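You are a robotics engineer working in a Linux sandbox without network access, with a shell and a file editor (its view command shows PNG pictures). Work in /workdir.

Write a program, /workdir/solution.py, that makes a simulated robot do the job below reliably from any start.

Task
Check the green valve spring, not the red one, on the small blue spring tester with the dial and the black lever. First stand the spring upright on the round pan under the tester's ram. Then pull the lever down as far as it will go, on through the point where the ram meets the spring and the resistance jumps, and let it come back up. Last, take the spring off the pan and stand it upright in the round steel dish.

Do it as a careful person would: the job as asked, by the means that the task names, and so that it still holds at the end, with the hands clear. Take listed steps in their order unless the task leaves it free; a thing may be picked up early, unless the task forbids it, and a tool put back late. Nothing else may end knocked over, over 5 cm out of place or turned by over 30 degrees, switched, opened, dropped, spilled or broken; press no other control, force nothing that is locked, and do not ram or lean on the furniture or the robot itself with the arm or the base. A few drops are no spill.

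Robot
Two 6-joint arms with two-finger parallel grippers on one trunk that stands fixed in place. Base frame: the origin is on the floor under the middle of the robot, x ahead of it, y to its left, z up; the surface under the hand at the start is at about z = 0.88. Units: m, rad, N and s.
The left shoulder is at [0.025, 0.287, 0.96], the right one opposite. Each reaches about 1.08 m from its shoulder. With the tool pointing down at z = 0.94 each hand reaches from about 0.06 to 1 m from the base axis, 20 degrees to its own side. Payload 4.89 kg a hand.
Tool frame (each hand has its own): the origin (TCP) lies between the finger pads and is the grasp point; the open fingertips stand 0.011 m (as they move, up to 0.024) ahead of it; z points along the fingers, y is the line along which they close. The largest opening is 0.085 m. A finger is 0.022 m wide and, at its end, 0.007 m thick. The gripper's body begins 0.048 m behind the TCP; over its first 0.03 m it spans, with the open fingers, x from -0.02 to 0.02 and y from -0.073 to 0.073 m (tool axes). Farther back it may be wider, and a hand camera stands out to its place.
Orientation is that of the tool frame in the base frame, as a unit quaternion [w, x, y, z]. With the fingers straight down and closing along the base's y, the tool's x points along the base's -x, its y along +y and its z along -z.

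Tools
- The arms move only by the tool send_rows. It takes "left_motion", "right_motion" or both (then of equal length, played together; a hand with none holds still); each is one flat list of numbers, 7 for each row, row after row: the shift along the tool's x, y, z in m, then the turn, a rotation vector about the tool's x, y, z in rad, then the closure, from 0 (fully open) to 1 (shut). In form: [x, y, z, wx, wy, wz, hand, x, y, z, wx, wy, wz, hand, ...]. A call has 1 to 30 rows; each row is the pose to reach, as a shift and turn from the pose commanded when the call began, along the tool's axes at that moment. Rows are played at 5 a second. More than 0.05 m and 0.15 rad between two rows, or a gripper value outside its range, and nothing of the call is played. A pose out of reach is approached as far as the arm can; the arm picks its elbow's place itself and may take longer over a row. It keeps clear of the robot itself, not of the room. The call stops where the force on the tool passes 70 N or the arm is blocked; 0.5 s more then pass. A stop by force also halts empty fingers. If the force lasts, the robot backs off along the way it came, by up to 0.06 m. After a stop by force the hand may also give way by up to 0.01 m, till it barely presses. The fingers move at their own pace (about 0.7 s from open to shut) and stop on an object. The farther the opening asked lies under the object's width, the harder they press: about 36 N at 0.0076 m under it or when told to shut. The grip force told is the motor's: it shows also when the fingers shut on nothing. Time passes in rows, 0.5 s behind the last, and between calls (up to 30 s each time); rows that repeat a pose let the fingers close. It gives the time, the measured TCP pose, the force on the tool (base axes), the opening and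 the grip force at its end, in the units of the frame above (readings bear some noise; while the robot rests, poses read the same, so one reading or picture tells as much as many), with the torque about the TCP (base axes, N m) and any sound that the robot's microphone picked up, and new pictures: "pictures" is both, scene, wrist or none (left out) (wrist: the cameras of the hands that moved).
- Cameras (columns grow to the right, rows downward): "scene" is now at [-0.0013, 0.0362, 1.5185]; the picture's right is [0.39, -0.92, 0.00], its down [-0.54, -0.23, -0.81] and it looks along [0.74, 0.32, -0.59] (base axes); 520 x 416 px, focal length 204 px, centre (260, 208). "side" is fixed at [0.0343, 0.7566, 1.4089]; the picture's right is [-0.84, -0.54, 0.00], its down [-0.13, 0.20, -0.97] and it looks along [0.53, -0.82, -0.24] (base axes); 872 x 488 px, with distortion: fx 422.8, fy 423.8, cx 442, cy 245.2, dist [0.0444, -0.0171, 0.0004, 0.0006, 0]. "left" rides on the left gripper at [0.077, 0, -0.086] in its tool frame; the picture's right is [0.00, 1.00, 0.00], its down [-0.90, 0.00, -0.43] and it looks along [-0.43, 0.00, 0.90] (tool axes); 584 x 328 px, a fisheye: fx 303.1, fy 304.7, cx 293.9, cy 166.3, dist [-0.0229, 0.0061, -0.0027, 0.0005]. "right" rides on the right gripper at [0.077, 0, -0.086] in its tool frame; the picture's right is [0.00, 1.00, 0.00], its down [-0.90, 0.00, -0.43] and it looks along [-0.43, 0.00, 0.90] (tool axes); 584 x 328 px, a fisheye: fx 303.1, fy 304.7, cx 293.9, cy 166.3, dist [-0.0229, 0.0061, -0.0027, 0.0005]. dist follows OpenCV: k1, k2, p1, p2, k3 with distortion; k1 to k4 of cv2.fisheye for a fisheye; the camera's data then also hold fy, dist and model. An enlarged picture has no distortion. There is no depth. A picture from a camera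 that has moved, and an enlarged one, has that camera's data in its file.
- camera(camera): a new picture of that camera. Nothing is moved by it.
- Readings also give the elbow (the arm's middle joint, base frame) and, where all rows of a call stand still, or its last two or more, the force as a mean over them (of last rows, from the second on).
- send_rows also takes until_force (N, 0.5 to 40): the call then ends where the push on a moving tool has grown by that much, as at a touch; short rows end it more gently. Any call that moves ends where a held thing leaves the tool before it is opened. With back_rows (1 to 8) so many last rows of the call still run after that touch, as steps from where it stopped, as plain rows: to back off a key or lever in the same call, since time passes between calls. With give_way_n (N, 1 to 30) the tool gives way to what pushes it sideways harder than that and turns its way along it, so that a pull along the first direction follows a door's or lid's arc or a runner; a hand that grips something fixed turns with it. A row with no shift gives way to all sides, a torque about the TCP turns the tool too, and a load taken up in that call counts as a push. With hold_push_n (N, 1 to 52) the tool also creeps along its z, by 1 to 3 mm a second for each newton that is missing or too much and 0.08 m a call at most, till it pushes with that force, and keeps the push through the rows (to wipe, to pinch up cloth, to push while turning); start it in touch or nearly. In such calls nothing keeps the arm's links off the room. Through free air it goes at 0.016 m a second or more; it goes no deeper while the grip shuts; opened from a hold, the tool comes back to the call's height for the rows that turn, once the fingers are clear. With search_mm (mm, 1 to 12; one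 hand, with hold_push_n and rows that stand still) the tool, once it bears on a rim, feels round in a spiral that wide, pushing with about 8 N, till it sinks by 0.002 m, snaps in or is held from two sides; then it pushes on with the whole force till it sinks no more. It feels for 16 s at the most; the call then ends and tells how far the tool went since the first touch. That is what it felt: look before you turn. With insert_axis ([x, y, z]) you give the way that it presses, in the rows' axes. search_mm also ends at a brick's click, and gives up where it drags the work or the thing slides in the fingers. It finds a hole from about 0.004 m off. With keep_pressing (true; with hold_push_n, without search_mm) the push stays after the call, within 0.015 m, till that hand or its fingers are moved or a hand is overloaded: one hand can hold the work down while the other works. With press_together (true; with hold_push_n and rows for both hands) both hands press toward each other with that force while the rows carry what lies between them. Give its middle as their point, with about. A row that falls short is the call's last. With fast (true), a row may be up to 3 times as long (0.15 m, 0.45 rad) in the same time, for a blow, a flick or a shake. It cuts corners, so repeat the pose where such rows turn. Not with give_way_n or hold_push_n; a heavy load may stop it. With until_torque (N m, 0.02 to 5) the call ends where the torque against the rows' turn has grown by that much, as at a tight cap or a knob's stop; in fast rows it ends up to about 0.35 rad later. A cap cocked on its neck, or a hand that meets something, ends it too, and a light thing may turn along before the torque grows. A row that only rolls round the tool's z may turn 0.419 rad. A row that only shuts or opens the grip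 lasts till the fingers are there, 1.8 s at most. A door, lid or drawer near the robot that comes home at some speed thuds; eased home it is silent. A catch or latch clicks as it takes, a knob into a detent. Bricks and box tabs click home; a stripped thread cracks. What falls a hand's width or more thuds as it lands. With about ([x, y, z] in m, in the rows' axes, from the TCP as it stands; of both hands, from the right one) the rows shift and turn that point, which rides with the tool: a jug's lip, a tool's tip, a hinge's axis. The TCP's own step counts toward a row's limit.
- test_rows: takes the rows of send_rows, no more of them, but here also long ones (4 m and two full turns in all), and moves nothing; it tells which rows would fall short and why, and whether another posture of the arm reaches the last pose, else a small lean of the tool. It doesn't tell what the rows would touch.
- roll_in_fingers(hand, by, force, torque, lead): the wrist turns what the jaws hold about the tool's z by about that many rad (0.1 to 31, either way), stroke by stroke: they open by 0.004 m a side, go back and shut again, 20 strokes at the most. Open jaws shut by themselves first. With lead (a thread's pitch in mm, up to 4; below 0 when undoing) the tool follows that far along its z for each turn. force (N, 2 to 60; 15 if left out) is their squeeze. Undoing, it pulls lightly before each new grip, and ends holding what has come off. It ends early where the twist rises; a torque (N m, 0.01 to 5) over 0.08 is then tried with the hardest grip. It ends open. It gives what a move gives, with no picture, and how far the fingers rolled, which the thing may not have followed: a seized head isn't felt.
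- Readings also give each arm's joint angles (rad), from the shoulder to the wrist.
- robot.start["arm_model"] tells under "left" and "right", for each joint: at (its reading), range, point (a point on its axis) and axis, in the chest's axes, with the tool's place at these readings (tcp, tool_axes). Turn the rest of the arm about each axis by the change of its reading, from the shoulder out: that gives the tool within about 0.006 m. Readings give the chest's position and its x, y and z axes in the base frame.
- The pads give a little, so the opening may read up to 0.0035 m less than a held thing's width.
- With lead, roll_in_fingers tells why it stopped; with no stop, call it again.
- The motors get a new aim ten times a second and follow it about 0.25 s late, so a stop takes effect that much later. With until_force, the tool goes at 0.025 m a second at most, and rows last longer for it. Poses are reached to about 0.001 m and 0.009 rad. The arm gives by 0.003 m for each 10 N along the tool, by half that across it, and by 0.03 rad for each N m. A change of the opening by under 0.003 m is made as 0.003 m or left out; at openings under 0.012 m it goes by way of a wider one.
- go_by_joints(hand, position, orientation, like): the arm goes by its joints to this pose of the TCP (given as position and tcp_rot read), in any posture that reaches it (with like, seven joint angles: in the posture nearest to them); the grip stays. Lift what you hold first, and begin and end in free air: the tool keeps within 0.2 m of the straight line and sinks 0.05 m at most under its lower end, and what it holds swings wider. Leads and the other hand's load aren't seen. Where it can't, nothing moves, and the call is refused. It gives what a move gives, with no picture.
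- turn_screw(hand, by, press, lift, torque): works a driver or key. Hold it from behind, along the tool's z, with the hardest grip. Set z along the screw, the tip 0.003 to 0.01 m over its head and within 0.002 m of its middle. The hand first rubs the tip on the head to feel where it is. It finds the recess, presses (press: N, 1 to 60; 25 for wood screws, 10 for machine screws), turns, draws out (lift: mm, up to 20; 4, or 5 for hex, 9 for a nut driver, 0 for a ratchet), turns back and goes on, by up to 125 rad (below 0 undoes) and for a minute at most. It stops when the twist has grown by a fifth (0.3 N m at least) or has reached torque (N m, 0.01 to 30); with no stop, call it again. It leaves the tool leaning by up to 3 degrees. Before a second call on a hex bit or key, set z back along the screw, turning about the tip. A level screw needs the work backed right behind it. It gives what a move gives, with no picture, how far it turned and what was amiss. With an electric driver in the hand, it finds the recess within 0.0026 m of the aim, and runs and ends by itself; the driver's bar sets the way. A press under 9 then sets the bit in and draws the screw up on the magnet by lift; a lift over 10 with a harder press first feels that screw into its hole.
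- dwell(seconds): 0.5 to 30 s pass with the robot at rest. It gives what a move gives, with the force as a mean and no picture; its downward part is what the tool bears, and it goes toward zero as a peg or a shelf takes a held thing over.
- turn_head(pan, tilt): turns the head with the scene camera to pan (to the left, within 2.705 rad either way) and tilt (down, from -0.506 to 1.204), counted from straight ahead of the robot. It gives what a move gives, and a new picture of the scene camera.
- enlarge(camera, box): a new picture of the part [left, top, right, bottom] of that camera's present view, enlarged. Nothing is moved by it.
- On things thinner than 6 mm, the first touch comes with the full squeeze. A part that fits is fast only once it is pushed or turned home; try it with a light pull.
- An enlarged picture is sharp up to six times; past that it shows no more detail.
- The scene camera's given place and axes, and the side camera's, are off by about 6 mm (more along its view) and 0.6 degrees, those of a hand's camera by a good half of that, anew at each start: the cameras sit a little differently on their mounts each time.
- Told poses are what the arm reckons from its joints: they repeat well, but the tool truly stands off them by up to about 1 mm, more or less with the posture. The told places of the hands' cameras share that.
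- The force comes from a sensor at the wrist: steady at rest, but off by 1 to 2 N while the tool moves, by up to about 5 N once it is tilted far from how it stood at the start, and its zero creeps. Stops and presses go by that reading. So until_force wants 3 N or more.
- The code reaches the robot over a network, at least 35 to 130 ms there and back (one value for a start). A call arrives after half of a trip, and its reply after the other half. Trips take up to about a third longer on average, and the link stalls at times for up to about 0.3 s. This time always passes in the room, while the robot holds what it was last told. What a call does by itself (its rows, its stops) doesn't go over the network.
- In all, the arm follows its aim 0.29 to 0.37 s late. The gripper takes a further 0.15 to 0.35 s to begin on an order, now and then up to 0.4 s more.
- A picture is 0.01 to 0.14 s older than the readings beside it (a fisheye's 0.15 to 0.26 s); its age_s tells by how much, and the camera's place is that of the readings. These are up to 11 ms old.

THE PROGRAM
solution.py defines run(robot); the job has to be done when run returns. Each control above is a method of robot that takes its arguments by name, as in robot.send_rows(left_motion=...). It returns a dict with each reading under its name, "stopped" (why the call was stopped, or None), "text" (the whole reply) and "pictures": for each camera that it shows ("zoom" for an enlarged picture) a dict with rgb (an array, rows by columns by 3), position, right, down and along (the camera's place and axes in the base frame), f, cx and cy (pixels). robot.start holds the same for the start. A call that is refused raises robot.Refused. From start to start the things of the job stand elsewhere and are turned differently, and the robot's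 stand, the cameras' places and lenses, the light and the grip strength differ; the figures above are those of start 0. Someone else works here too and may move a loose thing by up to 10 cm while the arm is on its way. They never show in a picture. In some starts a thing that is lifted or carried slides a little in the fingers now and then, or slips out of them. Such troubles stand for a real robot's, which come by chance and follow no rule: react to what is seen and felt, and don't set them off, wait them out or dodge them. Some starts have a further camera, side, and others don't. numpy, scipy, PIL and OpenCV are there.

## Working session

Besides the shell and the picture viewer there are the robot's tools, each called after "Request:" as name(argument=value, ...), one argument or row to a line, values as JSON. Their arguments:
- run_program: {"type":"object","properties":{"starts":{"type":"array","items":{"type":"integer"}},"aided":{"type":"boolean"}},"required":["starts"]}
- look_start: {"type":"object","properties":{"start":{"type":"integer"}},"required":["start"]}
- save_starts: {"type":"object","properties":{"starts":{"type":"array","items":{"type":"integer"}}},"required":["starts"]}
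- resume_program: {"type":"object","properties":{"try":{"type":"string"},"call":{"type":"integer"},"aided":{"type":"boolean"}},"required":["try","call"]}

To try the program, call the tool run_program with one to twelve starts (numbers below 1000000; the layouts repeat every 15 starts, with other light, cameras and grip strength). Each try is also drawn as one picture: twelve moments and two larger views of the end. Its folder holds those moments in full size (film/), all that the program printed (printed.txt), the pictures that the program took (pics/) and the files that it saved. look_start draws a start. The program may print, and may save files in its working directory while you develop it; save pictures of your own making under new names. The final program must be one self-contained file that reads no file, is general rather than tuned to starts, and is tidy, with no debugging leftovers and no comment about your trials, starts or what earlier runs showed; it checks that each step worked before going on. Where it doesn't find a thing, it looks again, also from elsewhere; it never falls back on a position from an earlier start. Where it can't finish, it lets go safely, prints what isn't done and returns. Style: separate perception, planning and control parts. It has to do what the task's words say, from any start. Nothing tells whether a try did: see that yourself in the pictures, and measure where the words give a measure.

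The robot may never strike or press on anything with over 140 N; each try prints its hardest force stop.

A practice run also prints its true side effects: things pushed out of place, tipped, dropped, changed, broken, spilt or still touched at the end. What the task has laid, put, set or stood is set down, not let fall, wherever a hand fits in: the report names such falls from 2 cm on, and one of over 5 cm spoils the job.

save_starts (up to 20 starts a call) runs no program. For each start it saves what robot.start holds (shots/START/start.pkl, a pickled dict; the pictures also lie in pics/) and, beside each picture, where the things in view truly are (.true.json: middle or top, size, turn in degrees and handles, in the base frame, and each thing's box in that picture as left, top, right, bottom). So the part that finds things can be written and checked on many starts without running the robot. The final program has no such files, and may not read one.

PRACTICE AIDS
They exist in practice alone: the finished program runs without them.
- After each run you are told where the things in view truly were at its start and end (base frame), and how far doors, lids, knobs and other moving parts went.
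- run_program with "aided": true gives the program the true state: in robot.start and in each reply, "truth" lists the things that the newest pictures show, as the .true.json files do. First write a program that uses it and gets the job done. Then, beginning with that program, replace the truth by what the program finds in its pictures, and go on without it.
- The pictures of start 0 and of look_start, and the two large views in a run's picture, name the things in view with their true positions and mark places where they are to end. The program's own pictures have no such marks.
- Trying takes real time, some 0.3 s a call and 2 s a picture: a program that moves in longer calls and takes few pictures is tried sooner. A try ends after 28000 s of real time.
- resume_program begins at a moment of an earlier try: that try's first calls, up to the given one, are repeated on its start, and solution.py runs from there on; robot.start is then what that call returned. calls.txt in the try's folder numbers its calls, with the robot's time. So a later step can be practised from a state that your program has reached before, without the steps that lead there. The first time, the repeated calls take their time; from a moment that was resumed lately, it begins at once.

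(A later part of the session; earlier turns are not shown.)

```bash
cd /workdir; wc -l src/*.py; cat src/e_control.py
```

```text
  209 src/a_geometry.py
  121 src/b_shapes.py
  337 src/c_perception.py
  342 src/c_things.py
   50 src/c_world.py
   60 src/c_zeyes.py
  442 src/d_planning.py
  561 src/e_control.py
 2122 total
# ======================================================================================
# Control
# ======================================================================================

class Setback(Exception):
    """A step went wrong in a way that another attempt may mend."""


class Stuck(Exception):
    """The job cannot be taken any further."""


class Hand:
    """One arm with its gripper; turns poses and paths into calls of the robot."""

    def __init__(self, robot, name, readings):
        self.robot, self.name, self.readings = robot, name, readings
        chest = pose_of(readings["chest position"], np.array(readings["chest axes"]).T)
        self.arm = Arm(readings["arm_model"][name], chest)
        self.closure = 0.0
        self.clasped = FULL_OPENING  # the opening at which the fingers last closed on something

    def _reading(self, key):
        return np.array(self.readings[f"{self.name}_{key}"], float)

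    @property
    def pose(self):
        turned = Rotation.from_quat(np.roll(self._reading("tcp_rot"), -1))
        return pose_of(self._reading("position"), turned.as_matrix())

    @property
    def angles(self):
        return self._reading("joint angles")[JOINTS]

    @property
    def opening(self):
        return float(self._reading("gripper_width"))

    @property
    def force(self):
        return self._reading("ft_force")

    def balls(self):
        return Balls(self.arm.balls(self.angles), self.arm.ball_radii)

    def _call(self, tool, **arguments):
        try:
            reply = tool(**arguments)
        except self.robot.Refused as refusal:
            raise Setback(f"a move was refused: {refusal}") from refusal
        self.readings.update(reply)
        return reply["stopped"]

    def step(self, steps, **options):
        """Play poses given in the tool's commanded frame; tells why that stopped, if it did."""
        shifts, spins = difference(np.eye(4), steps)
        rows = np.column_stack([shifts, spins, np.full(len(steps), self.closure)])
        return self._call(self.robot.send_rows, **{f"{self.name}_motion": rows.ravel().tolist()},
                          **options)

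    def play(self, poses, **options):
        for first in range(0, len(poses), 22):
            part = poses[first:first + 22]
            stopped = self.step(inverse(self.pose) @ part, **options)
            if stopped or not is_near(self.pose, part[-1], 0.006, 0.06):
                raise Setback(stopped or "the hand fell short of its pose")

    def move(self, goal, step=0.012, **options):
        """Go straight to a pose."""
        self.play(line(self.pose, goal, step), **options)

    def feel(self, goal, step):
        """Go straight toward a pose till something is touched; tells whether it was."""
        poses = line(self.pose, goal, step)
        for first in range(0, len(poses), 30):
            stopped = self.step(inverse(self.pose) @ poses[first:first + 30], until_force=4)
            if stopped and "force" not in stopped:
                raise Setback(stopped)
            if stopped:
                return True
        return False

    def travel(self, path, gaps):
        """Follow a path of joint angles, slower where the gaps round the arm are small."""
        poses = self.arm.tool(path)
        shifts, spins = difference(np.vstack([self.pose[None], poses[:-1]]), poses)
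        shares = np.maximum(np.linalg.norm(shifts, axis=1) / np.clip(0.6 * gaps, 0.012, 0.036),
                            np.linalg.norm(spins, axis=1) / 0.11)
        rows, filled, crossing = [], 0, False
        for index, angles in enumerate(path):
            if abs(angles[4]) < WRIST_SINGULAR - 0.08:
                if not crossing and index:
                    self.play(np.array(rows + [poses[index - 1]]))
                rows, filled, crossing = [], 0, True
            elif crossing:
                self._by_joints(poses[index], angles)
                crossing = False
            else:
                filled += shares[index]
                if index + 1 == len(path) or filled + shares[index + 1] > 1:
                    rows, filled = rows + [poses[index]], 0
        self.play(np.array(rows))
        if np.abs(self.angles - path[-1]).max() > 0.15:
            raise Setback("the arm did not take the planned posture")

    def retrace(self, path):
        """Go a short way back along a path on which the arm was stopped."""
        misses = effort(self.angles, path)
        behind = path[:misses.argmin()][::-1][:10]
        if misses.min() < 0.3 and np.all(np.abs(behind[:, 4]) > WRIST_SINGULAR):
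            self.play(self.arm.tool(behind))

    def _by_joints(self, pose, angles):
        quaternion = np.roll(Rotation.from_matrix(pose[:3, :3]).as_quat(), 1)
        stopped = self._call(self.robot.go_by_joints, hand=self.name, position=pose[:3, 3].tolist(),
                             orientation=quaternion.tolist(), like=np.insert(angles, 2, 0).tolist())
        if stopped:
            raise Setback(stopped)

    def set_opening(self, opening):
        closure = float(np.clip(1 - opening / FULL_OPENING, 0, 1))
        if closure != self.closure:
            self.closure = closure
            self.step(np.tile(np.eye(4), (3, 1, 1)))

    def clasp(self, width):
        """Shut the fingers; tells whether they hold a thing of about that width."""
        self.set_opening(0)
        self.clasped = self.opening
        return 0.6 * width < self.opening < width + 0.006

    def still_holds(self):
        return self.closure == 1 and self.opening > self.clasped - 0.004


# Places to look from: the target in the tester's frame, heading, pitch and distance.
SURVEY_STATIONS = (((-0.03, 0, 0.25), 0, 22, 0.37), ((-0.03, 0, 0.08), -35, 45, 0.38),
                   ((-0.1, 0, 0), 0, 75, 0.44), ((-0.03, 0, 0.08), 35, 45, 0.38))
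SEARCH_STATIONS = (*(((x, y, 0), 0, 72, 0.36) for x in (-0.2, 0.0) for y in (0.0, -0.25, 0.25)),
                   *SURVEY_STATIONS)


class Job:
    """Each step looks, plans, acts and checks, and starts over after a setback."""

    def __init__(self, robot):
        readings = dict(robot.start)
        self.hands = [Hand(robot, name, readings) for name in ("left", "right")]
        self.eyes = Eyes(robot, self.hands)
        self.world = None
        self.held = None  # the spring's pose in the tool frame while it is held
        self.way = None  # the way that the hand last took to a grip
        self.set_down = True  # false from when the spring is taken till it is properly set down
        self.odd_touches = 0  # how often the held spring met something at an unexpected height
        self.doubts = 0  # how many approaches in a row ended because the spring seemed elsewhere
        self.failed = {hand.name: [] for hand in self.hands}  # postures where a way went wrong
        self.way_out = []  # poses that lead from close quarters back into free air
        self.views = []  # all that the tester and the cameras' mounts are fitted to
        self.sightings = []

    @property
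    def hand(self):
        return self.hands[0]

    def planner(self):
        return Planner(self.world, self.hand.arm, self.hand.angles, self.hands[1].balls(),
                       self.held, self.failed[self.hand.name])

    def travel(self, *goals):
        """Take the working arm to the first of the joint goals that it can get to."""
        routes = (self.planner().travel(goal, self.hand.opening) for goal in goals)
        path, gaps = next(filter(None, routes), (None, None))
        if path is None:
            raise Setback("no free path was found")
        try:
            self.hand.travel(path, gaps)
        except Setback:
            self.hand.retrace(path)
            raise

    def go_to_station(self, target, *wish):
        self.travel(*self.planner().viewpoints(apply(self.world.tester, [target])[0], *wish))

    @contextmanager
    def noting_failure(self):
        """If the present way goes wrong, later plans keep away from its posture."""
        try:
            yield
        except Setback:
            if self.held is None or self.hand.still_holds():
                flip = self.hand.arm.flip_of(self.way.angles)
                self.failed[self.hand.name].append(self.hand.arm.solve(self.way.poses[-1], flip))
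            raise

    def go_to_hover(self, way):
        self.way = way
        if self.held is None:
            self.hand.set_opening(way.opening)
        with self.noting_failure():
            self.travel(way.angles)

    def enter(self, poses):
        """Go warily through close quarters, keeping note of the way back."""
        with self.noting_failure():
            for pose in poses:
                self.way_out.append(self.hand.pose)
                self.hand.move(pose, until_force=9)

    def back_out(self):
        while self.way_out:
            self.hand.move(self.way_out.pop(), step=0.008)

    def attempt(self, step, tries):
        """Repeat a step till it reports success."""
        for _ in range(tries):
            try:
                if step():
                    return
            except Setback as setback:
                print("Setback:", setback)
                self.recover()
        raise Stuck("too many setbacks")

    def recover(self):
        try:
            if self.hand.closure == 1 and (self.held is None or not self.hand.still_holds()):
                self.let_go()
            self.back_out()
        except Setback as setback:
            print("Setback on the way back:", setback)
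        self.way_out.clear()

    # ---- Getting to know the bench ----------------------------------------------------

    def begin(self):
        found = self.eyes.search_tester()
        if found is None:
            raise Stuck("the spring tester was not found")
        tester, closer = found
        self.world, self.views = World(tester), [closer]
        self.take_in([self.eyes.overview(tester)])
        self.hands.sort(key=lambda hand: -np.linalg.norm(hand.arm.points[0] - tester[:3, 3]))
        self.change_hands()
        self.locate_dish()

    def change_hands(self):
        """Park the working arm and go on with the other, whose camera is calibrated first."""
        self.attempt(self.park, 3)
        self.hands.reverse()
        if all(view.camera != self.hand.name for view in self.views):
            self.attempt(self.survey, 3)

    def park(self):
        self.travel(PARKED, PARKED + [0.3, -0.2, 0.2, 0, 0, 0.3])
        return True

    def survey(self):
        self.hand.set_opening(FULL_OPENING)
        closer, wide = [], []
        for station in SURVEY_STATIONS:
            try:
                self.go_to_station(*station)
            except Setback as setback:
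                print("A place to look from was left out:", setback)
                continue
            closer.append(self.eyes.from_hand(self.hand))
            wide += [self.eyes.from_hand(self.hand, wide=True), self.eyes.from_head()]
        if len(closer) < 2:
            return False
        mount, pad_quality = fit_hand_mount(closer)
        mounts = {**self.eyes.mounts, self.hand.name: mount}
        for view in closer:
            view.remount(mount)
        reaches = [0.025, 0.018, 0.012, 0.008, 0.005, 0.003, 0.002, 0.0015]
        tester, quality = fit_tester(self.views + closer, self.world.tester, reaches, mounts)
        if min(quality, pad_quality) < 0.45:
            return False
        self.world.tester, self.eyes.mounts = tester, mounts
        self.views += closer
        self.take_in(wide)
        return True

    def take_in(self, views):
        """Add wide views to the picture of the bench."""
        for view in views + [view for view, _ in self.sightings]:
            view.remount(self.eyes.mounts[view.camera])
        for view in sorted(views, key=lambda view: view.camera != "scene"):
            self.world.update(view, self.held is not None)
        self.sightings += [(view, self.world.clouds()) for view in views]
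        self.world.clutter = Clutter(self.world.tester, self.sightings)

    def look(self, wide=False):
        """Update the world from the hand's camera; tells whether the green spring shows."""
        return self.world.update(self.eyes.from_hand(self.hand, wide), self.held is not None)

    def search(self, found):
        """Look from one place after another till found(view) holds."""
        def shows():
            return (found(self.eyes.from_hand(self.hand))
                    or found(self.eyes.from_hand(self.hand, wide=True))
                    or found(self.eyes.overview(self.world.tester)))

        if shows():
            return True
        for station in SEARCH_STATIONS:
            try:
                self.go_to_station(*station)
            except Setback:
                continue
            if shows():
                return True
        return False

    def locate_spring(self):
        self.world.green = None
        if not self.search(self.world.update):
            raise Stuck("the green spring was not found")
        if not is_upright(self.world.green):
            middle = spring_middle(inverse(self.world.tester) @ self.world.green)
            with suppress(Setback):
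                self.go_to_station(middle, 0, 62, 0.28)
                self.look()

    def locate_dish(self):
        def shows_dish(view):
            self.world.update(view, self.held is not None)
            return self.world.dish_sure

        if not (self.world.dish_sure or self.search(shows_dish)):
            raise Stuck("the dish was not found")

    # ---- Moving the spring ------------------------------------------------------------

    def bring_spring(self, goals, arrived):
        """Stand the spring at one of goals(world), till arrived(world) is seen to hold."""
        def step():
            if self.held is not None:
                self.put_down(goals)
            if self.world.green is None:
                self.locate_spring()
            self.locate_dish()
            if self.set_down and arrived(self.world):
                return True
            transfer = self.planner().next_transfer(goals(self.world))
            if transfer is None and arrived(self.world):
                return True
            if transfer is None:
                self.change_hands()
                self.world.green = None
            elif self.pick_up(transfer):
                self.put_down(goals if transfer.direct else lambda world: transfer.goals)
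            return False

        self.attempt(step, 30)

    def spring_stays(self, must_show):
        """Look again; tells whether the spring is still where it was thought to be."""
        before, view = self.world.green, self.eyes.from_hand(self.hand)
        if not self.world.update(view) and is_in_sight(view, before, self.world.supports()):
            seen = find_spring_by_outline(view, before)
            self.world.green = before if seen is None and not must_show else seen
            return self.world.green is not None
        shift = np.linalg.norm(spring_middle(self.world.green) - spring_middle(before))
        if self.doubts > 2 and shift < 0.018:
            self.world.green = before
        return is_same_stance(self.world.green, before, 0.005 + 0.002 * self.doubts)

    def pick_up(self, transfer):
        """Take the spring, unless it turns out to be elsewhere than planned."""
        planned = self.world.green
        self.go_to_hover(transfer.pick)
        hover, corner, final = transfer.pick.poses
        for legs in ([], [halfway(hover, corner)], [corner, final]):
            correction = spring_middle(self.world.green) - spring_middle(planned)
            self.enter([shifted(pose, correction) for pose in legs])
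            if not self.spring_stays(must_show=len(legs) < 2 and self.doubts < 2):
                self.doubts += 1
                self.back_out()
                return False
        held, self.world.green = between_fingers(inverse(self.hand.pose) @ self.world.green), None
        self.doubts, self.set_down = 0, False
        if not self.hand.clasp(grip_width(held)):
            raise Setback("the fingers did not close on the spring")
        self.held = held
        self.back_out()
        return True

    def grip_stays(self):
        """Look again; tells whether the held spring and the dish are as they were."""
        held, dish = self.held, self.world.dish
        view = self.eyes.from_hand(self.hand)
        if not self.hand.still_holds():
            raise Setback("the spring is no longer in the fingers")
        self.world.update(view, holding=True)
        seen = None if is_lying(view.tool @ held) else find_held_spring(view, held)
        self.held = held if seen is None else seen
        return (is_near(held, self.held, 0.004, 0.07) and self.world.dish_sure
                and np.linalg.norm(self.world.dish - dish) < 0.007)

    def put_down(self, goals):
        """Set the held spring down at one of goals(world) or, failing that, on the bench."""
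        self.grip_stays()
        for patience in reversed(range(5)):
            with suppress(Stuck):
                self.locate_dish()
            way = self.planner().way_to_unload(goals(self.world))
            if way is None:
                raise Setback("there is no way to set the spring down")
            hover, corner, final = way.poses
            self.go_to_hover(way)
            if patience and not self.grip_stays():
                continue
            self.enter([halfway(hover, corner)])
            if not patience or self.grip_stays():
                break
            self.back_out()
        just_above = shifted(final, 0.02 * Z)
        self.enter([corner, just_above] if corner[2, 3] > just_above[2, 3] else [corner])
        self.touch_down(final)
        self.let_go()

    def touch_down(self, final):
        """Lower the spring till it stands on something, which should be at the final pose."""
        self.way_out.append(self.hand.pose)
        if not self.hand.feel(shifted(final, -0.035 * Z), step=0.0012):
            raise Setback("the spring met nothing to stand on")
        if abs((self.hand.pose - final)[2, 3] + 0.001) > 0.0075 and self.odd_touches < 2:
            self.odd_touches += 1
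            self.world.dish_sure = False
            raise Setback("the spring did not touch down at the expected height")
        self.odd_touches, self.set_down = 0, self.hand.still_holds()

    def let_go(self):
        self.held = None
        self.hand.set_opening(self.way.opening)
        self.back_out()

    # ---- The lever --------------------------------------------------------------------

    def test_spring(self):
        """Press the spring on the pan; tells whether it stayed there and the lever is back up."""
        self.bring_spring(pan_goals, is_on_pan)
        way = self.planner().way_to_lever()
        if way is None:
            self.change_hands()
            return False
        self.go_to_hover(way)
        self.enter(way.poses[-1:])
        if not self.hand.clasp(HANDLE_WIDTH):
            raise Setback("the fingers did not close on the lever's handle")
        stroke = LeverStroke(self.hand, self.world.tester, self.world.lever)
        self.world.green = None
        try:
            with self.noting_failure():
                stroke.down()
        finally:
            stroke.up()
        released_at = stroke.angle
        self.let_go()
        angle = self.locate_lever(released_at)
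        self.world.lever = angle if angle > 6 * DEG else 0.0
        self.locate_spring()
        return self.world.lever == 0 and is_on_pan(self.world)

    def locate_lever(self, released_at):
        """The lever's angle as seen or, if the ram shows from nowhere, as last felt."""
        for station in SURVEY_STATIONS:
            with suppress(Setback):
                self.go_to_station(*station)
                angle = find_lever(self.eyes.from_hand(self.hand), self.world.tester)
                if angle is not None:
                    return angle
        return released_at

    # ---- Giving up --------------------------------------------------------------------

    def make_safe(self):
        """Set down what is held, as well as can be, and take the hand away."""
        def unload():
            if self.held is not None:
                self.put_down(lambda world: np.empty((0, 4, 4)))
            return True

        def lower():
            below = shifted(self.hand.pose, -0.09 * Z)
            if self.held is not None and self.hand.feel(below, step=0.003):
                self.way_out.append(shifted(self.hand.pose, 0.08 * Z))
                self.let_go()
            return self.held is None

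        for step, tries in ((unload, 2), (lower, 8), (self.park, 2)):
            with suppress(Stuck):
                self.attempt(step, tries)


class LeverStroke:
    """Takes a gripped lever down to its stop and back along its arc."""

    def __init__(self, hand, tester, angle):
        self.hand, self.tester, self.aim = hand, tester, angle
        self.grip = inverse(tester @ lever_swing(angle)) @ hand.pose
        self.rest_force = hand.force

    def _spoke(self, tool):
        return apply(inverse(self.tester), [tool[:3, 3]])[0] - PIVOT

    @property
    def angle(self):
        return angle_about(-Y, self.grip[:3, 3] - PIVOT, self._spoke(self.hand.pose))

    @property
    def load(self):
        """The force on the hand along the lever, against the pull, and along the pivot."""
        axes = self.tester[:3, :3] @ turn(-Y, self.angle)
        return (self.hand.force - self.rest_force) @ axes @ np.column_stack(
            [LEVER_REST, np.cross(Y, LEVER_REST), Y])

    def turn_to(self, aim):
        aims = np.linspace(self.aim, aim, int(abs(aim - self.aim) / (2 * DEG)) + 2)[1:]
        steps = inverse(lever_swing(self.aim) @ self.grip) @ lever_swing(aims) @ self.grip
        stopped = self.hand.step(np.vstack([steps, steps[-1:], steps[-1:]]))
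        self.aim = self.angle if stopped else aim
        if stopped:
            raise Setback(stopped)

    def down(self):
        """Pull on through the spring's resistance till the lever stands against its stop."""
        while self.angle < LEVER_TRAVEL - 3.5 * DEG:
            if self.load[1] > 48 or self.aim > self.angle + 10 * DEG:
                raise Setback("the lever is blocked short of its stop")
            stride = 8 if self.aim < 36 * DEG else 3 if self.aim < 69 * DEG else 1.5
            self.turn_to(self.aim + stride * DEG)
        sprung = self.load[1]
        # Past the lever's travel the fingers are sliding, and the load can grow no further.
        while self.load[1] < sprung + (13 if self.angle < LEVER_TRAVEL + 1 * DEG else 5):
            if self.angle > LEVER_TRAVEL + 4 * DEG:
                raise Setback("the lever's stop was not felt")
            self.turn_to(self.aim + 1 * DEG)

    def up(self):
        """Guide the lever back till it is all but home."""
        while self.aim > 1.1 * DEG and self.load[1] > -12:
            self.turn_to(max(self.aim - (20 if self.aim > 25 * DEG else 8) * DEG, 1 * DEG))


def run(robot):
    job = Job(robot)
    steps = [("find the tester and the dish", job.begin),
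             ("stand the green spring on the pan", lambda: job.bring_spring(pan_goals, is_on_pan)),
             ("pull the lever and let it come back up", lambda: job.attempt(job.test_spring, 4)),
             ("stand the spring in the dish", lambda: job.bring_spring(dish_goals, is_in_dish)),
             ("take the hand away", lambda: job.attempt(job.park, 3))]
    for index, (_, step) in enumerate(steps):
        try:
            step()
        except (Stuck, robot.Refused) as reason:
            if job.world is not None and job.world.clutter is not None:
                job.make_safe()
            print(f"Stopped: {reason}. Not done:", "; ".join(name for name, _ in steps[index:]))
            return
    print("Done: the spring was tested and stands in the dish.")
```

```bash
cd /workdir; ls runs/023_start132; cat runs/023_start132/printed.txt | tail -30; sed -n 125,140p runs/023_start132/calls.txt | cut -c1-260; sed -n 262,280p runs/023_start132/calls.txt | cut -c1-260
```

```text
calls.txt
film
film.png
log.txt
pics
printed.txt
solution.py
views.pkl
Setback: stopped in row 4 (right hand): the held thing left the tool; the commanded pose is now the measured one
Setback: stopped in row 1 (right hand): the held thing left the tool; the commanded pose is now the measured one
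Setback: stopped in row 7 (right hand): the held thing left the tool; the commanded pose is now the measured one
Done: the spring was tested and stands in the dish.
125 272.1 s send_rows
126 272.2 s enlarge
127 279.3 s send_rows
128 280.2 s send_rows
129 282.6 s send_rows
130 284.8 s send_rows
131 284.9 s enlarge
132 288.8 s send_rows
133 288.9 s enlarge
134 292.5 s send_rows
135 294.1 s send_rows
136 296.0 s send_rows
137 296.1 s enlarge
138 301.6 s send_rows
139 301.8 s enlarge
140 307.8 s send_rows
262 634.5 s enlarge
263 638.4 s send_rows
264 640.5 s send_rows
265 645.9 s send_rows
266 647.7 s send_rows
267 649.2 s send_rows
268 651.0 s send_rows
269 652.6 s send_rows
270 654.2 s send_rows
271 654.3 s enlarge
272 662.5 s send_rows
273 664.0 s go_by_joints
274 668.2 s send_rows
```

```bash
cd /workdir; cat src/d_planning.py
```

```text
# ======================================================================================
# Planning
# ======================================================================================

JOINTS = [0, 1, 3, 4, 5, 6]  # of the seven readings, the six that move
WRIST_SINGULAR = 0.3
HANDLE_WIDTH = 2 * LEVER_HANDLE.radius
HANDLE_OPENING = 0.056
PLAYS = (0.022, 0.01)  # how much wider than the spring the fingers open: as a rule, and if cramped
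LEAST_GAP = 0.0035
TRAVEL_GAP = 0.022
LIFT = 0.005
EDGE_MARGIN = 0.1  # the spring is carried this far behind the bench's edge where it can be
PARKED = np.array([-0.15, -0.15, 0.85, 0.7, 1.57, -0.15])


def swing(axis, a, b, value, sign):
    """An angle about the axis that turns a till its product with b has the given value."""
    fixed = dot(axis, a) * dot(axis, b)
    cosine, sine = dot(a, b) - fixed, dot(np.cross(a, b), axis)
    with np.errstate(invalid="ignore"):
        return np.arctan2(sine, cosine) + sign * np.arccos((value - fixed) / np.hypot(cosine, sine))


class Arm:
    """Kinematics of an arm with three parallel middle joints, and balls along its links."""

    def __init__(self, model, chest):
        self.zero = np.array(model["at"])[JOINTS]
        self.limits = np.array(model["range"])[JOINTS].T
        self.points = apply(chest, np.array(model["point"])[JOINTS])
        self.axes = unit(np.array(model["axis"])[JOINTS] @ chest[:3, :3].T)
        tool_turn = Rotation.from_matrix(np.array(model["tool_axes"]).T).as_matrix()
        self.tool_zero = chest @ pose_of(model["tcp"], tool_turn)
        base, shoulder, elbow, first, second, flange = self.points
        self.wrist = wrist = second + self.axes[4] * ((flange - second) @ self.axes[4])
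        self.branch = min(product((1, -1), repeat=2), key=lambda branch: min(
            np.nan_to_num(effort(self.zero, self._solve(self.tool_zero, flip, branch)), nan=99)
            for flip in (1, -1)))
        inward = self.axes[1] * ((shoulder - elbow) @ self.axes[1])
        rods = [(0, base, base - 0.1 * Z, 0.075), (1, shoulder, elbow + inward, 0.062),
                (2, elbow + inward, elbow, 0.062), (2, elbow, first, 0.05),
                (3, first - 0.03 * unit(second - first), second, 0.048),
                (4, second - 0.03 * unit(wrist - second), wrist, 0.048),
                (4, wrist - 0.03 * unit(flange - wrist), (wrist + flange) / 2, 0.046)]
        balls = [(link, centre, radius) for link, start, end, radius in rods for centre
                 in np.linspace(start, end, int(np.linalg.norm(end - start) / 0.04) + 2)]
        balls += [(5, centre, radius) for centre, radius
                  in zip(apply(self.tool_zero, HAND_BALLS.centres), HAND_BALLS.radii)]
        self.ball_links, self.ball_centres, self.ball_radii = map(np.array, zip(*balls))

    def _links(self, angles):
        links, turns = [np.eye(4)], np.moveaxis(angles - self.zero, -1, 0)
        for point, axis, angle in zip(self.points, self.axes, turns):
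            axes = turn(axis, angle)
            links.append(links[-1] @ pose_of(point - axes @ point, axes))
        return np.stack(links[1:], -3)

    def tool(self, angles):
        return self._links(angles)[..., 5, :, :] @ self.tool_zero

    def balls(self, angles):
        links = self._links(angles)[..., self.ball_links, :, :]
        return rotate(links[..., :3, :3], self.ball_centres) + links[..., :3, 3]

    def _solve(self, poses, flip, branch):
        p, w = self.points, self.axes
        moved = poses @ inverse(self.tool_zero)
        wrist = apply(moved, [self.wrist])[..., 0, :] - p[0]
        first = swing(w[0], w[1], wrist, w[1] @ (self.wrist - p[0]), branch[0])
        rest = turn(w[0], -first) @ moved[..., :3, :3]
        fifth = swing(w[4], w[5], w[1], (rest @ w[5]) @ w[1], flip)
        middle = angle_about(w[1], turn(w[4], fifth) @ w[5], rest @ w[5])
        sixth = angle_about(w[5], w[4], turn(w[4], -fifth) @ turn(w[1], -middle) @ rest @ w[4])
        reach = (p[0] - p[1] + rotate(turn(w[0], -first), wrist)
                 - turn(w[1], middle) @ (self.wrist - p[3]))
        upper, lower = p[2] - p[1], p[3] - p[2]
        third = swing(w[2], lower, upper, (dot(reach, reach) - upper @ upper - lower @ lower) / 2,
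                      branch[1])
        second = angle_about(w[1], upper + turn(w[2], third) @ lower, reach)
        fourth = (middle - second - third * (w[1] @ w[2])) * (w[1] @ w[3])
        angles = self.zero + np.stack([first, second, third, fourth, fifth, sixth], -1)
        return self.limits.mean(0) + wrap(angles - self.limits.mean(0))

    def solve(self, poses, flip):
        """Joint angles for tool poses, with the wrist flipped either way; NaN out of reach."""
        return self._solve(poses, flip, self.branch)

    def flip_of(self, angles):
        return min((1, -1), key=lambda flip: np.nan_to_num(
            effort(angles, self.solve(self.tool(angles), flip)), nan=99))

    def slack(self, angles):
        """How far (rad) the arm is from a joint's stop, a straight elbow or a straight wrist."""
        room = np.minimum(angles - self.limits[0], self.limits[1] - angles).min(-1) - 0.1
        room = np.minimum(room, np.minimum(angles[..., 2], np.abs(angles[..., 4])) - WRIST_SINGULAR)
        return np.nan_to_num(room, nan=-1)

    def follows(self, angles):
        """The least slack along paths of joint angles; below zero where a path jumps."""
        smooth = np.abs(np.diff(angles, axis=-2)).max((-1, -2)) < 0.6
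        return np.where(smooth, self.slack(angles).min(-1), -1)


def joint_line(start, end):
    return np.linspace(start, end, int(effort(start, end) / 0.025) + 2)[1:]


def effort(start, end):
    return np.abs(end - start) @ [1, 1, 1, 0.5, 0.5, 0.3]


def grip_on_spring(pitch, height, setback, roll=0):
    """The tool's pose in the spring's frame."""
    axes = tool_axes(0, pitch * DEG) @ turn(Z, roll * DEG)
    return pose_of(height * Z - setback * axes[:, 2], axes)


def grip_width(held):
    return SPRING_LENGTH if is_held_by_ends(held) else 2 * COIL_RADIUS


def lying_at(spot, headings=np.arange(12) * 30 * DEG):
    """Poses of a spring that lies on a spot of the bench."""
    axes = turn(Z, headings) @ turn(Y, np.pi / 2)
    return pose_of(spot + SPRING_RADIUS * Z - axes[:, :, 2] * SPRING_LENGTH / 2, axes)


STANDING_GRIPS = [grip_on_spring(*values) for values in (
    (23, 0.023, 0.008), (20, 0.031, 0.008), (24, 0.028, 0.01), (27, 0.022, 0.01),
    (35, 0.028, 0.006), (50, 0.028, 0.006), (65, 0.028, 0.006), (90, 0.028, 0.006),
    (65, 0.037, 0.008), (90, 0.037, 0.008))]
RIGHTING_GRIPS = [grip_on_spring(pitch, 0.025, 0.0145, roll)
                  for pitch, roll in ((21, 0), (27, 0), (35, 0), (45, 0), (48, 180), (60, 180))]
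TOPPLING_GRIPS = [UPSIDE_DOWN @ grip for grip in RIGHTING_GRIPS]
SHIFTING_GRIPS = ([grip_on_spring(0, SPRING_LENGTH / 2, 0.0135, roll) for roll in (0, 90, 180, 270)]
                  + RIGHTING_GRIPS[::2] + TOPPLING_GRIPS[::2]
                  + [grip_on_spring(0, height, 0.0155, roll)
                     for height, roll in product((0.008, SPRING_LENGTH - 0.008), (0, 180))]
                  + [grip_on_spring(0, SPRING_LENGTH / 2, 0.019, roll) @ pose_of(aside * X)
                     for roll, aside in product((90, 270), (-0.011, 0.011))])
# Ways out of a grip: lift first, then back along the tool, back on the level, and up.
APPROACHES = ((LIFT, 0.08, 0, 0.03), (LIFT, 0, 0.12, 0), (0.055, 0.06, 0, 0), (0.065, 0.025, 0, 0))
# First and last legs of a path round things: up, and back from the tester.
DETOURS = ((0, 0), (0.04, 0), (0, 0.06), (0.08, 0.04), (0.15, 0), (0.15, 0.1), (0.25, 0.1))
ROUND_ABOUT = pose_of(axes=turn(Z, np.arange(36) * 10 * DEG))


@dataclass
class Way:
    """Straight legs from a hover pose in free air, by a corner, to a pose at work."""
    poses: np.ndarray
    angles: np.ndarray  # at the hover pose
    opening: float
    worth: float


@dataclass
class Transfer:
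    """How to take the spring, and the spring poses that it then goes to."""
    pick: Way
    goals: np.ndarray
    worth: float
    direct: bool = False


class Planner:
    """Finds poses and paths for one arm that keep clear of the world and of the robot."""

    def __init__(self, world, arm, angles, other_arm, held=None, failed=()):
        self.world, self.arm, self.angles, self.held, self.failed = world, arm, angles, held, failed
        self.fixed = world.obstacles()
        self.robot = [other_arm, *TRUNK]
        self.lever = [Group(world.tester @ lever_swing(world.lever), TESTER_LEVER)]
        self.spring = [] if world.green is None else [Group(world.green, [SPRING])]

    def failures(self, angles):
        """How often a way to about these postures has gone wrong."""
        return sum(np.abs(angles - failed).max(-1) < 0.2 for failed in self.failed)

    # ---- Gaps -------------------------------------------------------------------------

    def hand_gap(self, poses, opening, solids):
        return nearest(solids, apply(poses, hand_points(round(opening, 3)))).min(-1)

    def load_gap(self, poses, held):
        points = apply(poses @ held, SPRING.skin(0.012))
        return nearest(self.fixed + self.lever, points).min(-1)

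    def arm_gap(self, angles):
        arm, links = self.arm, self.arm.ball_links
        centres, radii = arm.balls(angles), arm.ball_radii
        beyond_elbow = (links >= 2) & (links < 5)
        room = nearest(self.fixed + self.lever + self.spring, centres[..., beyond_elbow, :])
        gaps = [room - radii[beyond_elbow],
                nearest(self.robot, centres[..., links >= 2, :]) - radii[links >= 2] - 0.03]
        for inner, outer, spare in ((links <= 2, links == 5, 0.018),
                                    (links <= 1, links >= 3, 0.033)):
            offsets = centres[..., inner, None, :] - centres[..., None, outer, :]
            spans = np.linalg.norm(offsets, axis=-1) - radii[inner, None] - radii[outer]
            gaps.append(spans.min(-1) - spare)
        return np.concatenate(gaps, -1).min(-1)

    def travel_gap(self, angles, opening):
        poses = self.arm.tool(angles)
        gap = np.minimum(self.arm_gap(angles),
                         self.hand_gap(poses, opening, self.fixed + self.lever + self.spring))
        if self.held is None:
            return gap
        return np.minimum(gap, self.load_gap(poses, self.held) + 0.005)

    # ---- Travel through free air ------------------------------------------------------

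    def _leave(self, angles, offset):
        """Joint angles along a straight shift of the tool, or None."""
        start = self.arm.tool(angles)
        poses = line(start, shifted(start, offset), 0.012)
        path = np.vstack([angles, self.arm.solve(poses, self.arm.flip_of(angles))])
        return path if self.arm.follows(path) > -0.08 else None

    def _detours(self, goal):
        back = -self.world.tester[:3, 0]
        offsets = [rise * Z + retreat * back for rise, retreat in DETOURS]
        outs = [self._leave(self.angles, offset) for offset in offsets]
        ins = [self._leave(goal, offset) for offset in offsets]
        pairs = sorted(product(range(len(offsets)), repeat=2), key=sum)
        pairs = [(outs[i], ins[j][::-1]) for i, j in pairs
                 if outs[i] is not None and ins[j] is not None]
        yield joint_line(self.angles, goal)
        for out, back_in in pairs:
            yield np.vstack([out, joint_line(out[-1], back_in[0]), back_in])
        chance = np.random.default_rng(0)
        for _ in range(150 if pairs else 0):
            out, back_in = pairs[chance.integers(len(pairs))]
            via = (out[-1] + back_in[0]) / 2 + chance.normal(0, [0.3, 0.3, 0.4, 0.8, 0.8, 0.8])
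            via = np.clip(via, self.arm.limits[0] + 0.3, self.arm.limits[1] - 0.3)
            if abs(via[4]) > WRIST_SINGULAR:
                legs = joint_line(out[-1], via), joint_line(via, back_in[0])
                yield np.vstack([out, *legs, back_in])

    def travel(self, goal, opening):
        """A path of joint angles to the goal and the gap at each of its steps, or None."""
        ends = np.array([self.angles, goal])
        end_gaps, end_places = self.travel_gap(ends, opening), self.arm.tool(ends)[:, :3, 3]
        margin = min(EDGE_MARGIN, self.world.clutter.inland(end_places).min())
        for inland in (-np.inf,) if self.held is None else (margin - 0.015, margin - 0.06, -np.inf):
            for path in self._detours(goal):
                places = self.arm.tool(path)[:, :3, 3]
                if self.world.clutter.inland(places).min() < inland:
                    continue
                spans = np.linalg.norm(places[:, None] - end_places, axis=-1)
                needed = np.minimum((end_gaps - 0.002 + 0.05 * spans).min(1), TRAVEL_GAP)
                needed[np.abs(path[:, 4]) < WRIST_SINGULAR] = 0.03
                if np.all(self.travel_gap(path[::8], opening) > needed[::8]):
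                    gaps = self.travel_gap(path, opening)
                    if np.all(gaps > needed):
                        return path, gaps
        return None

    def viewpoints(self, target, heading, pitch, distance):
        """Joint angles from which the hand's camera sees a target, nearest to the wish first."""
        changes = lattice(np.arange(-60, 61, 12), [-12, 0, 12, 24], [-0.06, 0, 0.06])
        wishes = changes + [heading, pitch, distance]
        axes = self.world.tester[:3, :3] @ tool_axes(wishes[:, 0] * DEG, (wishes[:, 1] - 22) * DEG)
        eyes = target - wishes[:, 2:] * rotate(axes, turn(Y, -22 * DEG) @ Z)
        poses = pose_of(eyes - axes @ HAND_CAMERA[:3, 3], axes)
        found = []
        for flip in (1, -1):
            angles = self.arm.solve(poses, flip)
            usable = self.arm.slack(angles) > 0.05
            angles, miss = angles[usable], np.abs(changes[usable]) @ [1 / 12, 1 / 8, 10]
            clear = self.travel_gap(angles, FULL_OPENING) > 0.04 if usable.any() else usable[:0]
            costs = miss + 0.3 * effort(self.angles, angles) + 3 * (angles[:, 4] > 0)
            found += zip(costs[clear], angles[clear])
        return [angles for _, angles in sorted(found, key=lambda pair: pair[0])[:4]]

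    # ---- Taking and setting down the spring -------------------------------------------

    def stances(self, springs, grip, play):
        """The tool poses with that grip on any of the springs: poses, flips and gaps."""
        finals = (springs[:, None] @ ROUND_ABOUT @ grip).reshape(-1, 4, 4)
        finals = finals[(np.abs(finals[:, 2, 1]) < 0.1) & (finals[:, 2, 2] < -0.1)]
        slack = np.stack([self.arm.slack(self.arm.solve(finals, flip)) for flip in (1, -1)], -1)
        gaps = np.where(slack.max(-1) > 0, np.inf, 0)
        width = grip_width(inverse(grip))
        for opening, solid in product((width + play, width), self.fixed + self.lever):
            left = gaps > LEAST_GAP
            gaps[left] = np.minimum(gaps[left], self.hand_gap(finals[left], opening, [solid]))
        rows, sides = np.nonzero((slack > 0) & (gaps > LEAST_GAP)[:, None])
        return finals[rows], 1 - 2 * sides, gaps[rows]

    def way_to(self, stances, opening, start, held=None):
        """The best way to any of the stances, to take the spring or to set it down."""
        finals, flips, gaps = (np.repeat(values, len(APPROACHES), axis=0) for values in stances)
        lift, back, level_back, rise = np.tile(APPROACHES, (len(stances[0]), 1)).T[..., None]
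        corners = lift * Z
        hovers = corners + rise * Z - finals[:, :3, 2] * (back + level_back * (X + Y))
        shifts = np.concatenate([np.linspace(hovers, corners, 8, axis=1),
                                 corners[:, None] * [[0.7], [0.4], [0]]], 1)
        poses = shifted(finals[:, None], shifts)
        angles = self.arm.solve(poses, flips[:, None])
        slack = self.arm.follows(angles)
        failures = self.failures(angles[:, -1])
        from_above, extra_high = lift[:, 0] > LIFT, lift[:, 0] > 0.06
        flips_wrist = angles[:, 0, 4] * start[4] < 0
        near_edge = np.maximum(EDGE_MARGIN - self.world.clutter.inland(poses[:, 0, :3, 3]), 0)
        bonus = (0.01 * np.minimum(slack, 0.3) + 0.004 * from_above * (held is not None)
                 - 0.001 * effort(start, angles[:, 0]) - 0.004 * flips_wrist - 0.001 * extra_high
                 - 0.01 * failures - 0.08 * near_edge)

        def worth(rows):
            return np.minimum(gaps[rows], 0.012) + 0.1 * np.minimum(gaps[rows], 0.03) + bonus[rows]

        def best(rows, count):
            rows = rows[gaps[rows] > LEAST_GAP]
            return rows[np.argsort(-worth(rows))[:count]]

        usable = (slack > 0) & (np.linalg.norm(hovers, axis=1) > 0.075) & (failures < 2)
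        rows = best(np.flatnonzero(usable), 300)
        gaps[rows] = np.minimum(gaps[rows], self.arm_gap(angles[rows][:, ::5]).min(-1) - 0.008)
        if held is not None:
            rows = best(rows, 150)
            gaps[rows] = np.minimum(gaps[rows], 2 * self.load_gap(poses[rows, :8], held).min(-1))
        rows = best(rows, 32)
        hand_gaps = self.hand_gap(poses[rows], opening, self.fixed + self.lever)
        gaps[rows] = np.minimum(gaps[rows], hand_gaps.min(-1)) * (hand_gaps[:, 0] > 0.015)
        return next((Way(poses[row, [0, 7, -1]], angles[row, 0], opening, worth(row))
                     for row in best(rows, 1)), None)

    def way_to_unload(self, goals):
        """The way to set the held spring down at a goal or, failing that, on the bench."""
        spots = self.free_spots(self.arm.tool(self.angles)[:3, 3])
        choices = [goals, *(pose_of(spot)[None] for spot in spots), *map(lying_at, spots)]
        ways = (self.way_to(self.stances(places, inverse(self.held), play),
                            grip_width(self.held) + play, self.angles, self.held)
                for places, play in product(choices, PLAYS))
        return next(filter(None, ways), None)

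    def transfer(self, spring, goals, grips, plays=PLAYS):
        """The best way to take the spring that also lets it be set down at a goal, or None."""
        options = []
        for play, grip in product(plays, grips):
            if len(options) >= (3 if play == plays[0] else 1):
                break
            held = inverse(grip)
            picks = self.stances(spring[None], grip, play)
            puts = self.stances(goals if len(picks[0]) else goals[:0], grip, plays[0])
            pick = len(puts[0]) and self.way_to(picks, grip_width(held) + play, self.angles)
            put = pick and self.way_to(puts, grip_width(held) + plays[0], pick.angles, held)
            if put:
                options.append(Transfer(pick, goals, pick.worth + put.worth))
        return max(options, key=lambda option: option.worth, default=None)

    def free_spots(self, near):
        """Places on the bench with room all round, best first."""
        spots = apply(self.world.tester, lattice(np.arange(-0.3, -0.1, 0.02),
                                                 np.arange(-0.3, 0.3, 0.02), [0]))
        others = [solid for solid in self.fixed if not isinstance(solid, Box)]
        room = np.minimum(nearest(others, spots + 0.02 * Z), 0.11)
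        bare, inland = self.world.clutter.elbow_room(spots), self.world.clutter.inland(spots)
        worth = (room + np.minimum(bare, 0.08) + 0.5 * np.minimum(inland, 0.13)
                 - 0.1 * np.linalg.norm(spots - near, axis=1))
        worth[(room < 0.045) | (bare < 0.04) | (inland < 0.06)] = -np.inf
        chosen = []
        while worth.max() > -np.inf and len(chosen) < 4:
            chosen.append(spots[worth.argmax()])
            worth[np.linalg.norm(spots - chosen[-1], axis=1) < 0.06] = -np.inf
        return chosen

    def next_transfer(self, goals):
        """The move that brings the spring to a goal, or else nearer to it by way of the bench."""
        spring = self.world.green
        standing, lying = is_upright(spring), is_lying(spring)
        grips = STANDING_GRIPS if standing else RIGHTING_GRIPS if lying else []
        direct = self.transfer(spring, goals, grips, PLAYS[:1])
        if direct:
            return replace(direct, direct=True)
        stands = pose_of(np.reshape(self.free_spots(spring[:3, 3]), (-1, 3)))
        for stand in stands:
            step = self.transfer(spring, stand[None], grips)
            if step and self.transfer(stand, goals, STANDING_GRIPS[::2], PLAYS[:1]):
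                return step
        for stand in () if standing else stands:
            lies = [lie for lie in lying_at(stand[:3, 3])[::2]
                    if self.transfer(lie, stand[None], RIGHTING_GRIPS[2:3], PLAYS[:1])]
            step = lies and self.transfer(spring, np.array(lies),
                                          SHIFTING_GRIPS if lying else TOPPLING_GRIPS)
            if step:
                return step
        if not (standing or lying):
            return self.transfer(spring, stands[:1] @ UPSIDE_DOWN, UPSIDE_DOWN @ STANDING_GRIPS)
        return None

    # ---- The lever --------------------------------------------------------------------

    def way_to_lever(self):
        """A grip on the handle that the arm can keep all through the lever's travel, or None."""
        handle = pose_of(PIVOT + 0.176 * LEVER_REST,
                         np.column_stack([np.cross(np.cross(-Y, LEVER_REST), -LEVER_REST),
                                          np.cross(-Y, LEVER_REST), -LEVER_REST]))
        sweep = self.world.tester @ lever_swing(np.linspace(0, LEVER_TRAVEL + 4 * DEG, 12))
        options = []
        leans = (-80, -65, -50, -35, -20, 20, 35, 50, 65, 80)
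        for roll, lean, side, flip in product(range(-90, 91, 30), leans, (0, np.pi), (1, -1)):
            grip = handle @ pose_of(axes=turn(Z, roll * DEG) @ turn(Y, lean * DEG) @ turn(Z, side))
            grip = grip @ pose_of(-0.002 * Z)
            final = self.world.tester @ lever_swing(self.world.lever) @ grip
            approach = final @ pose_of(np.linspace(-0.08, 0, 5)[:, None] * Z)
            angles = [self.arm.solve(poses, flip) for poses in (approach, sweep @ grip)]
            slack = min(self.arm.follows(path) for path in angles)
            if slack < 0 or self.hand_gap(approach, HANDLE_OPENING, self.lever).min() < LEAST_GAP:
                continue
            gap = min(self.hand_gap(np.vstack([approach, sweep @ grip]), HANDLE_OPENING,
                                    self.fixed + self.spring).min(),
                      self.arm_gap(np.vstack(angles)).min())
            if gap > 0.01:
                worth = (min(gap, 0.03) + 0.05 * min(slack, 0.3) - 0.00015 * abs(roll)
                         - 0.0001 * abs(abs(lean) - 50) - 0.001 * effort(self.angles, angles[0][0]))
                worth -= 0.01 * self.failures(angles[0][-1])
                options.append(Way(approach[::2], angles[0][0], HANDLE_OPENING, worth))
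        return max(options, key=lambda way: way.worth, default=None)


def pan_goals(world):
    return (world.tester @ pose_of(PAN_SEAT.end))[None]


def is_on_pan(world):
    foot = apply(inverse(world.tester), [world.green[:3, 3]])[0]
    return is_upright(world.green) and np.linalg.norm(foot - PAN_SEAT.end) < 0.009


def is_in_dish(world):
    offset = world.green[:2, 3] - world.dish[:2]
    return is_upright(world.green) and np.linalg.norm(offset) < DISH_FLOOR_RADIUS - SPRING_RADIUS


def dish_goals(world):
    offsets = np.vstack([0 * X, 0.012 * turn(Z, np.arange(6) * 60 * DEG)[:, :, 0]])
    return pose_of(world.dish + DISH_FLOOR * Z + offsets)
```

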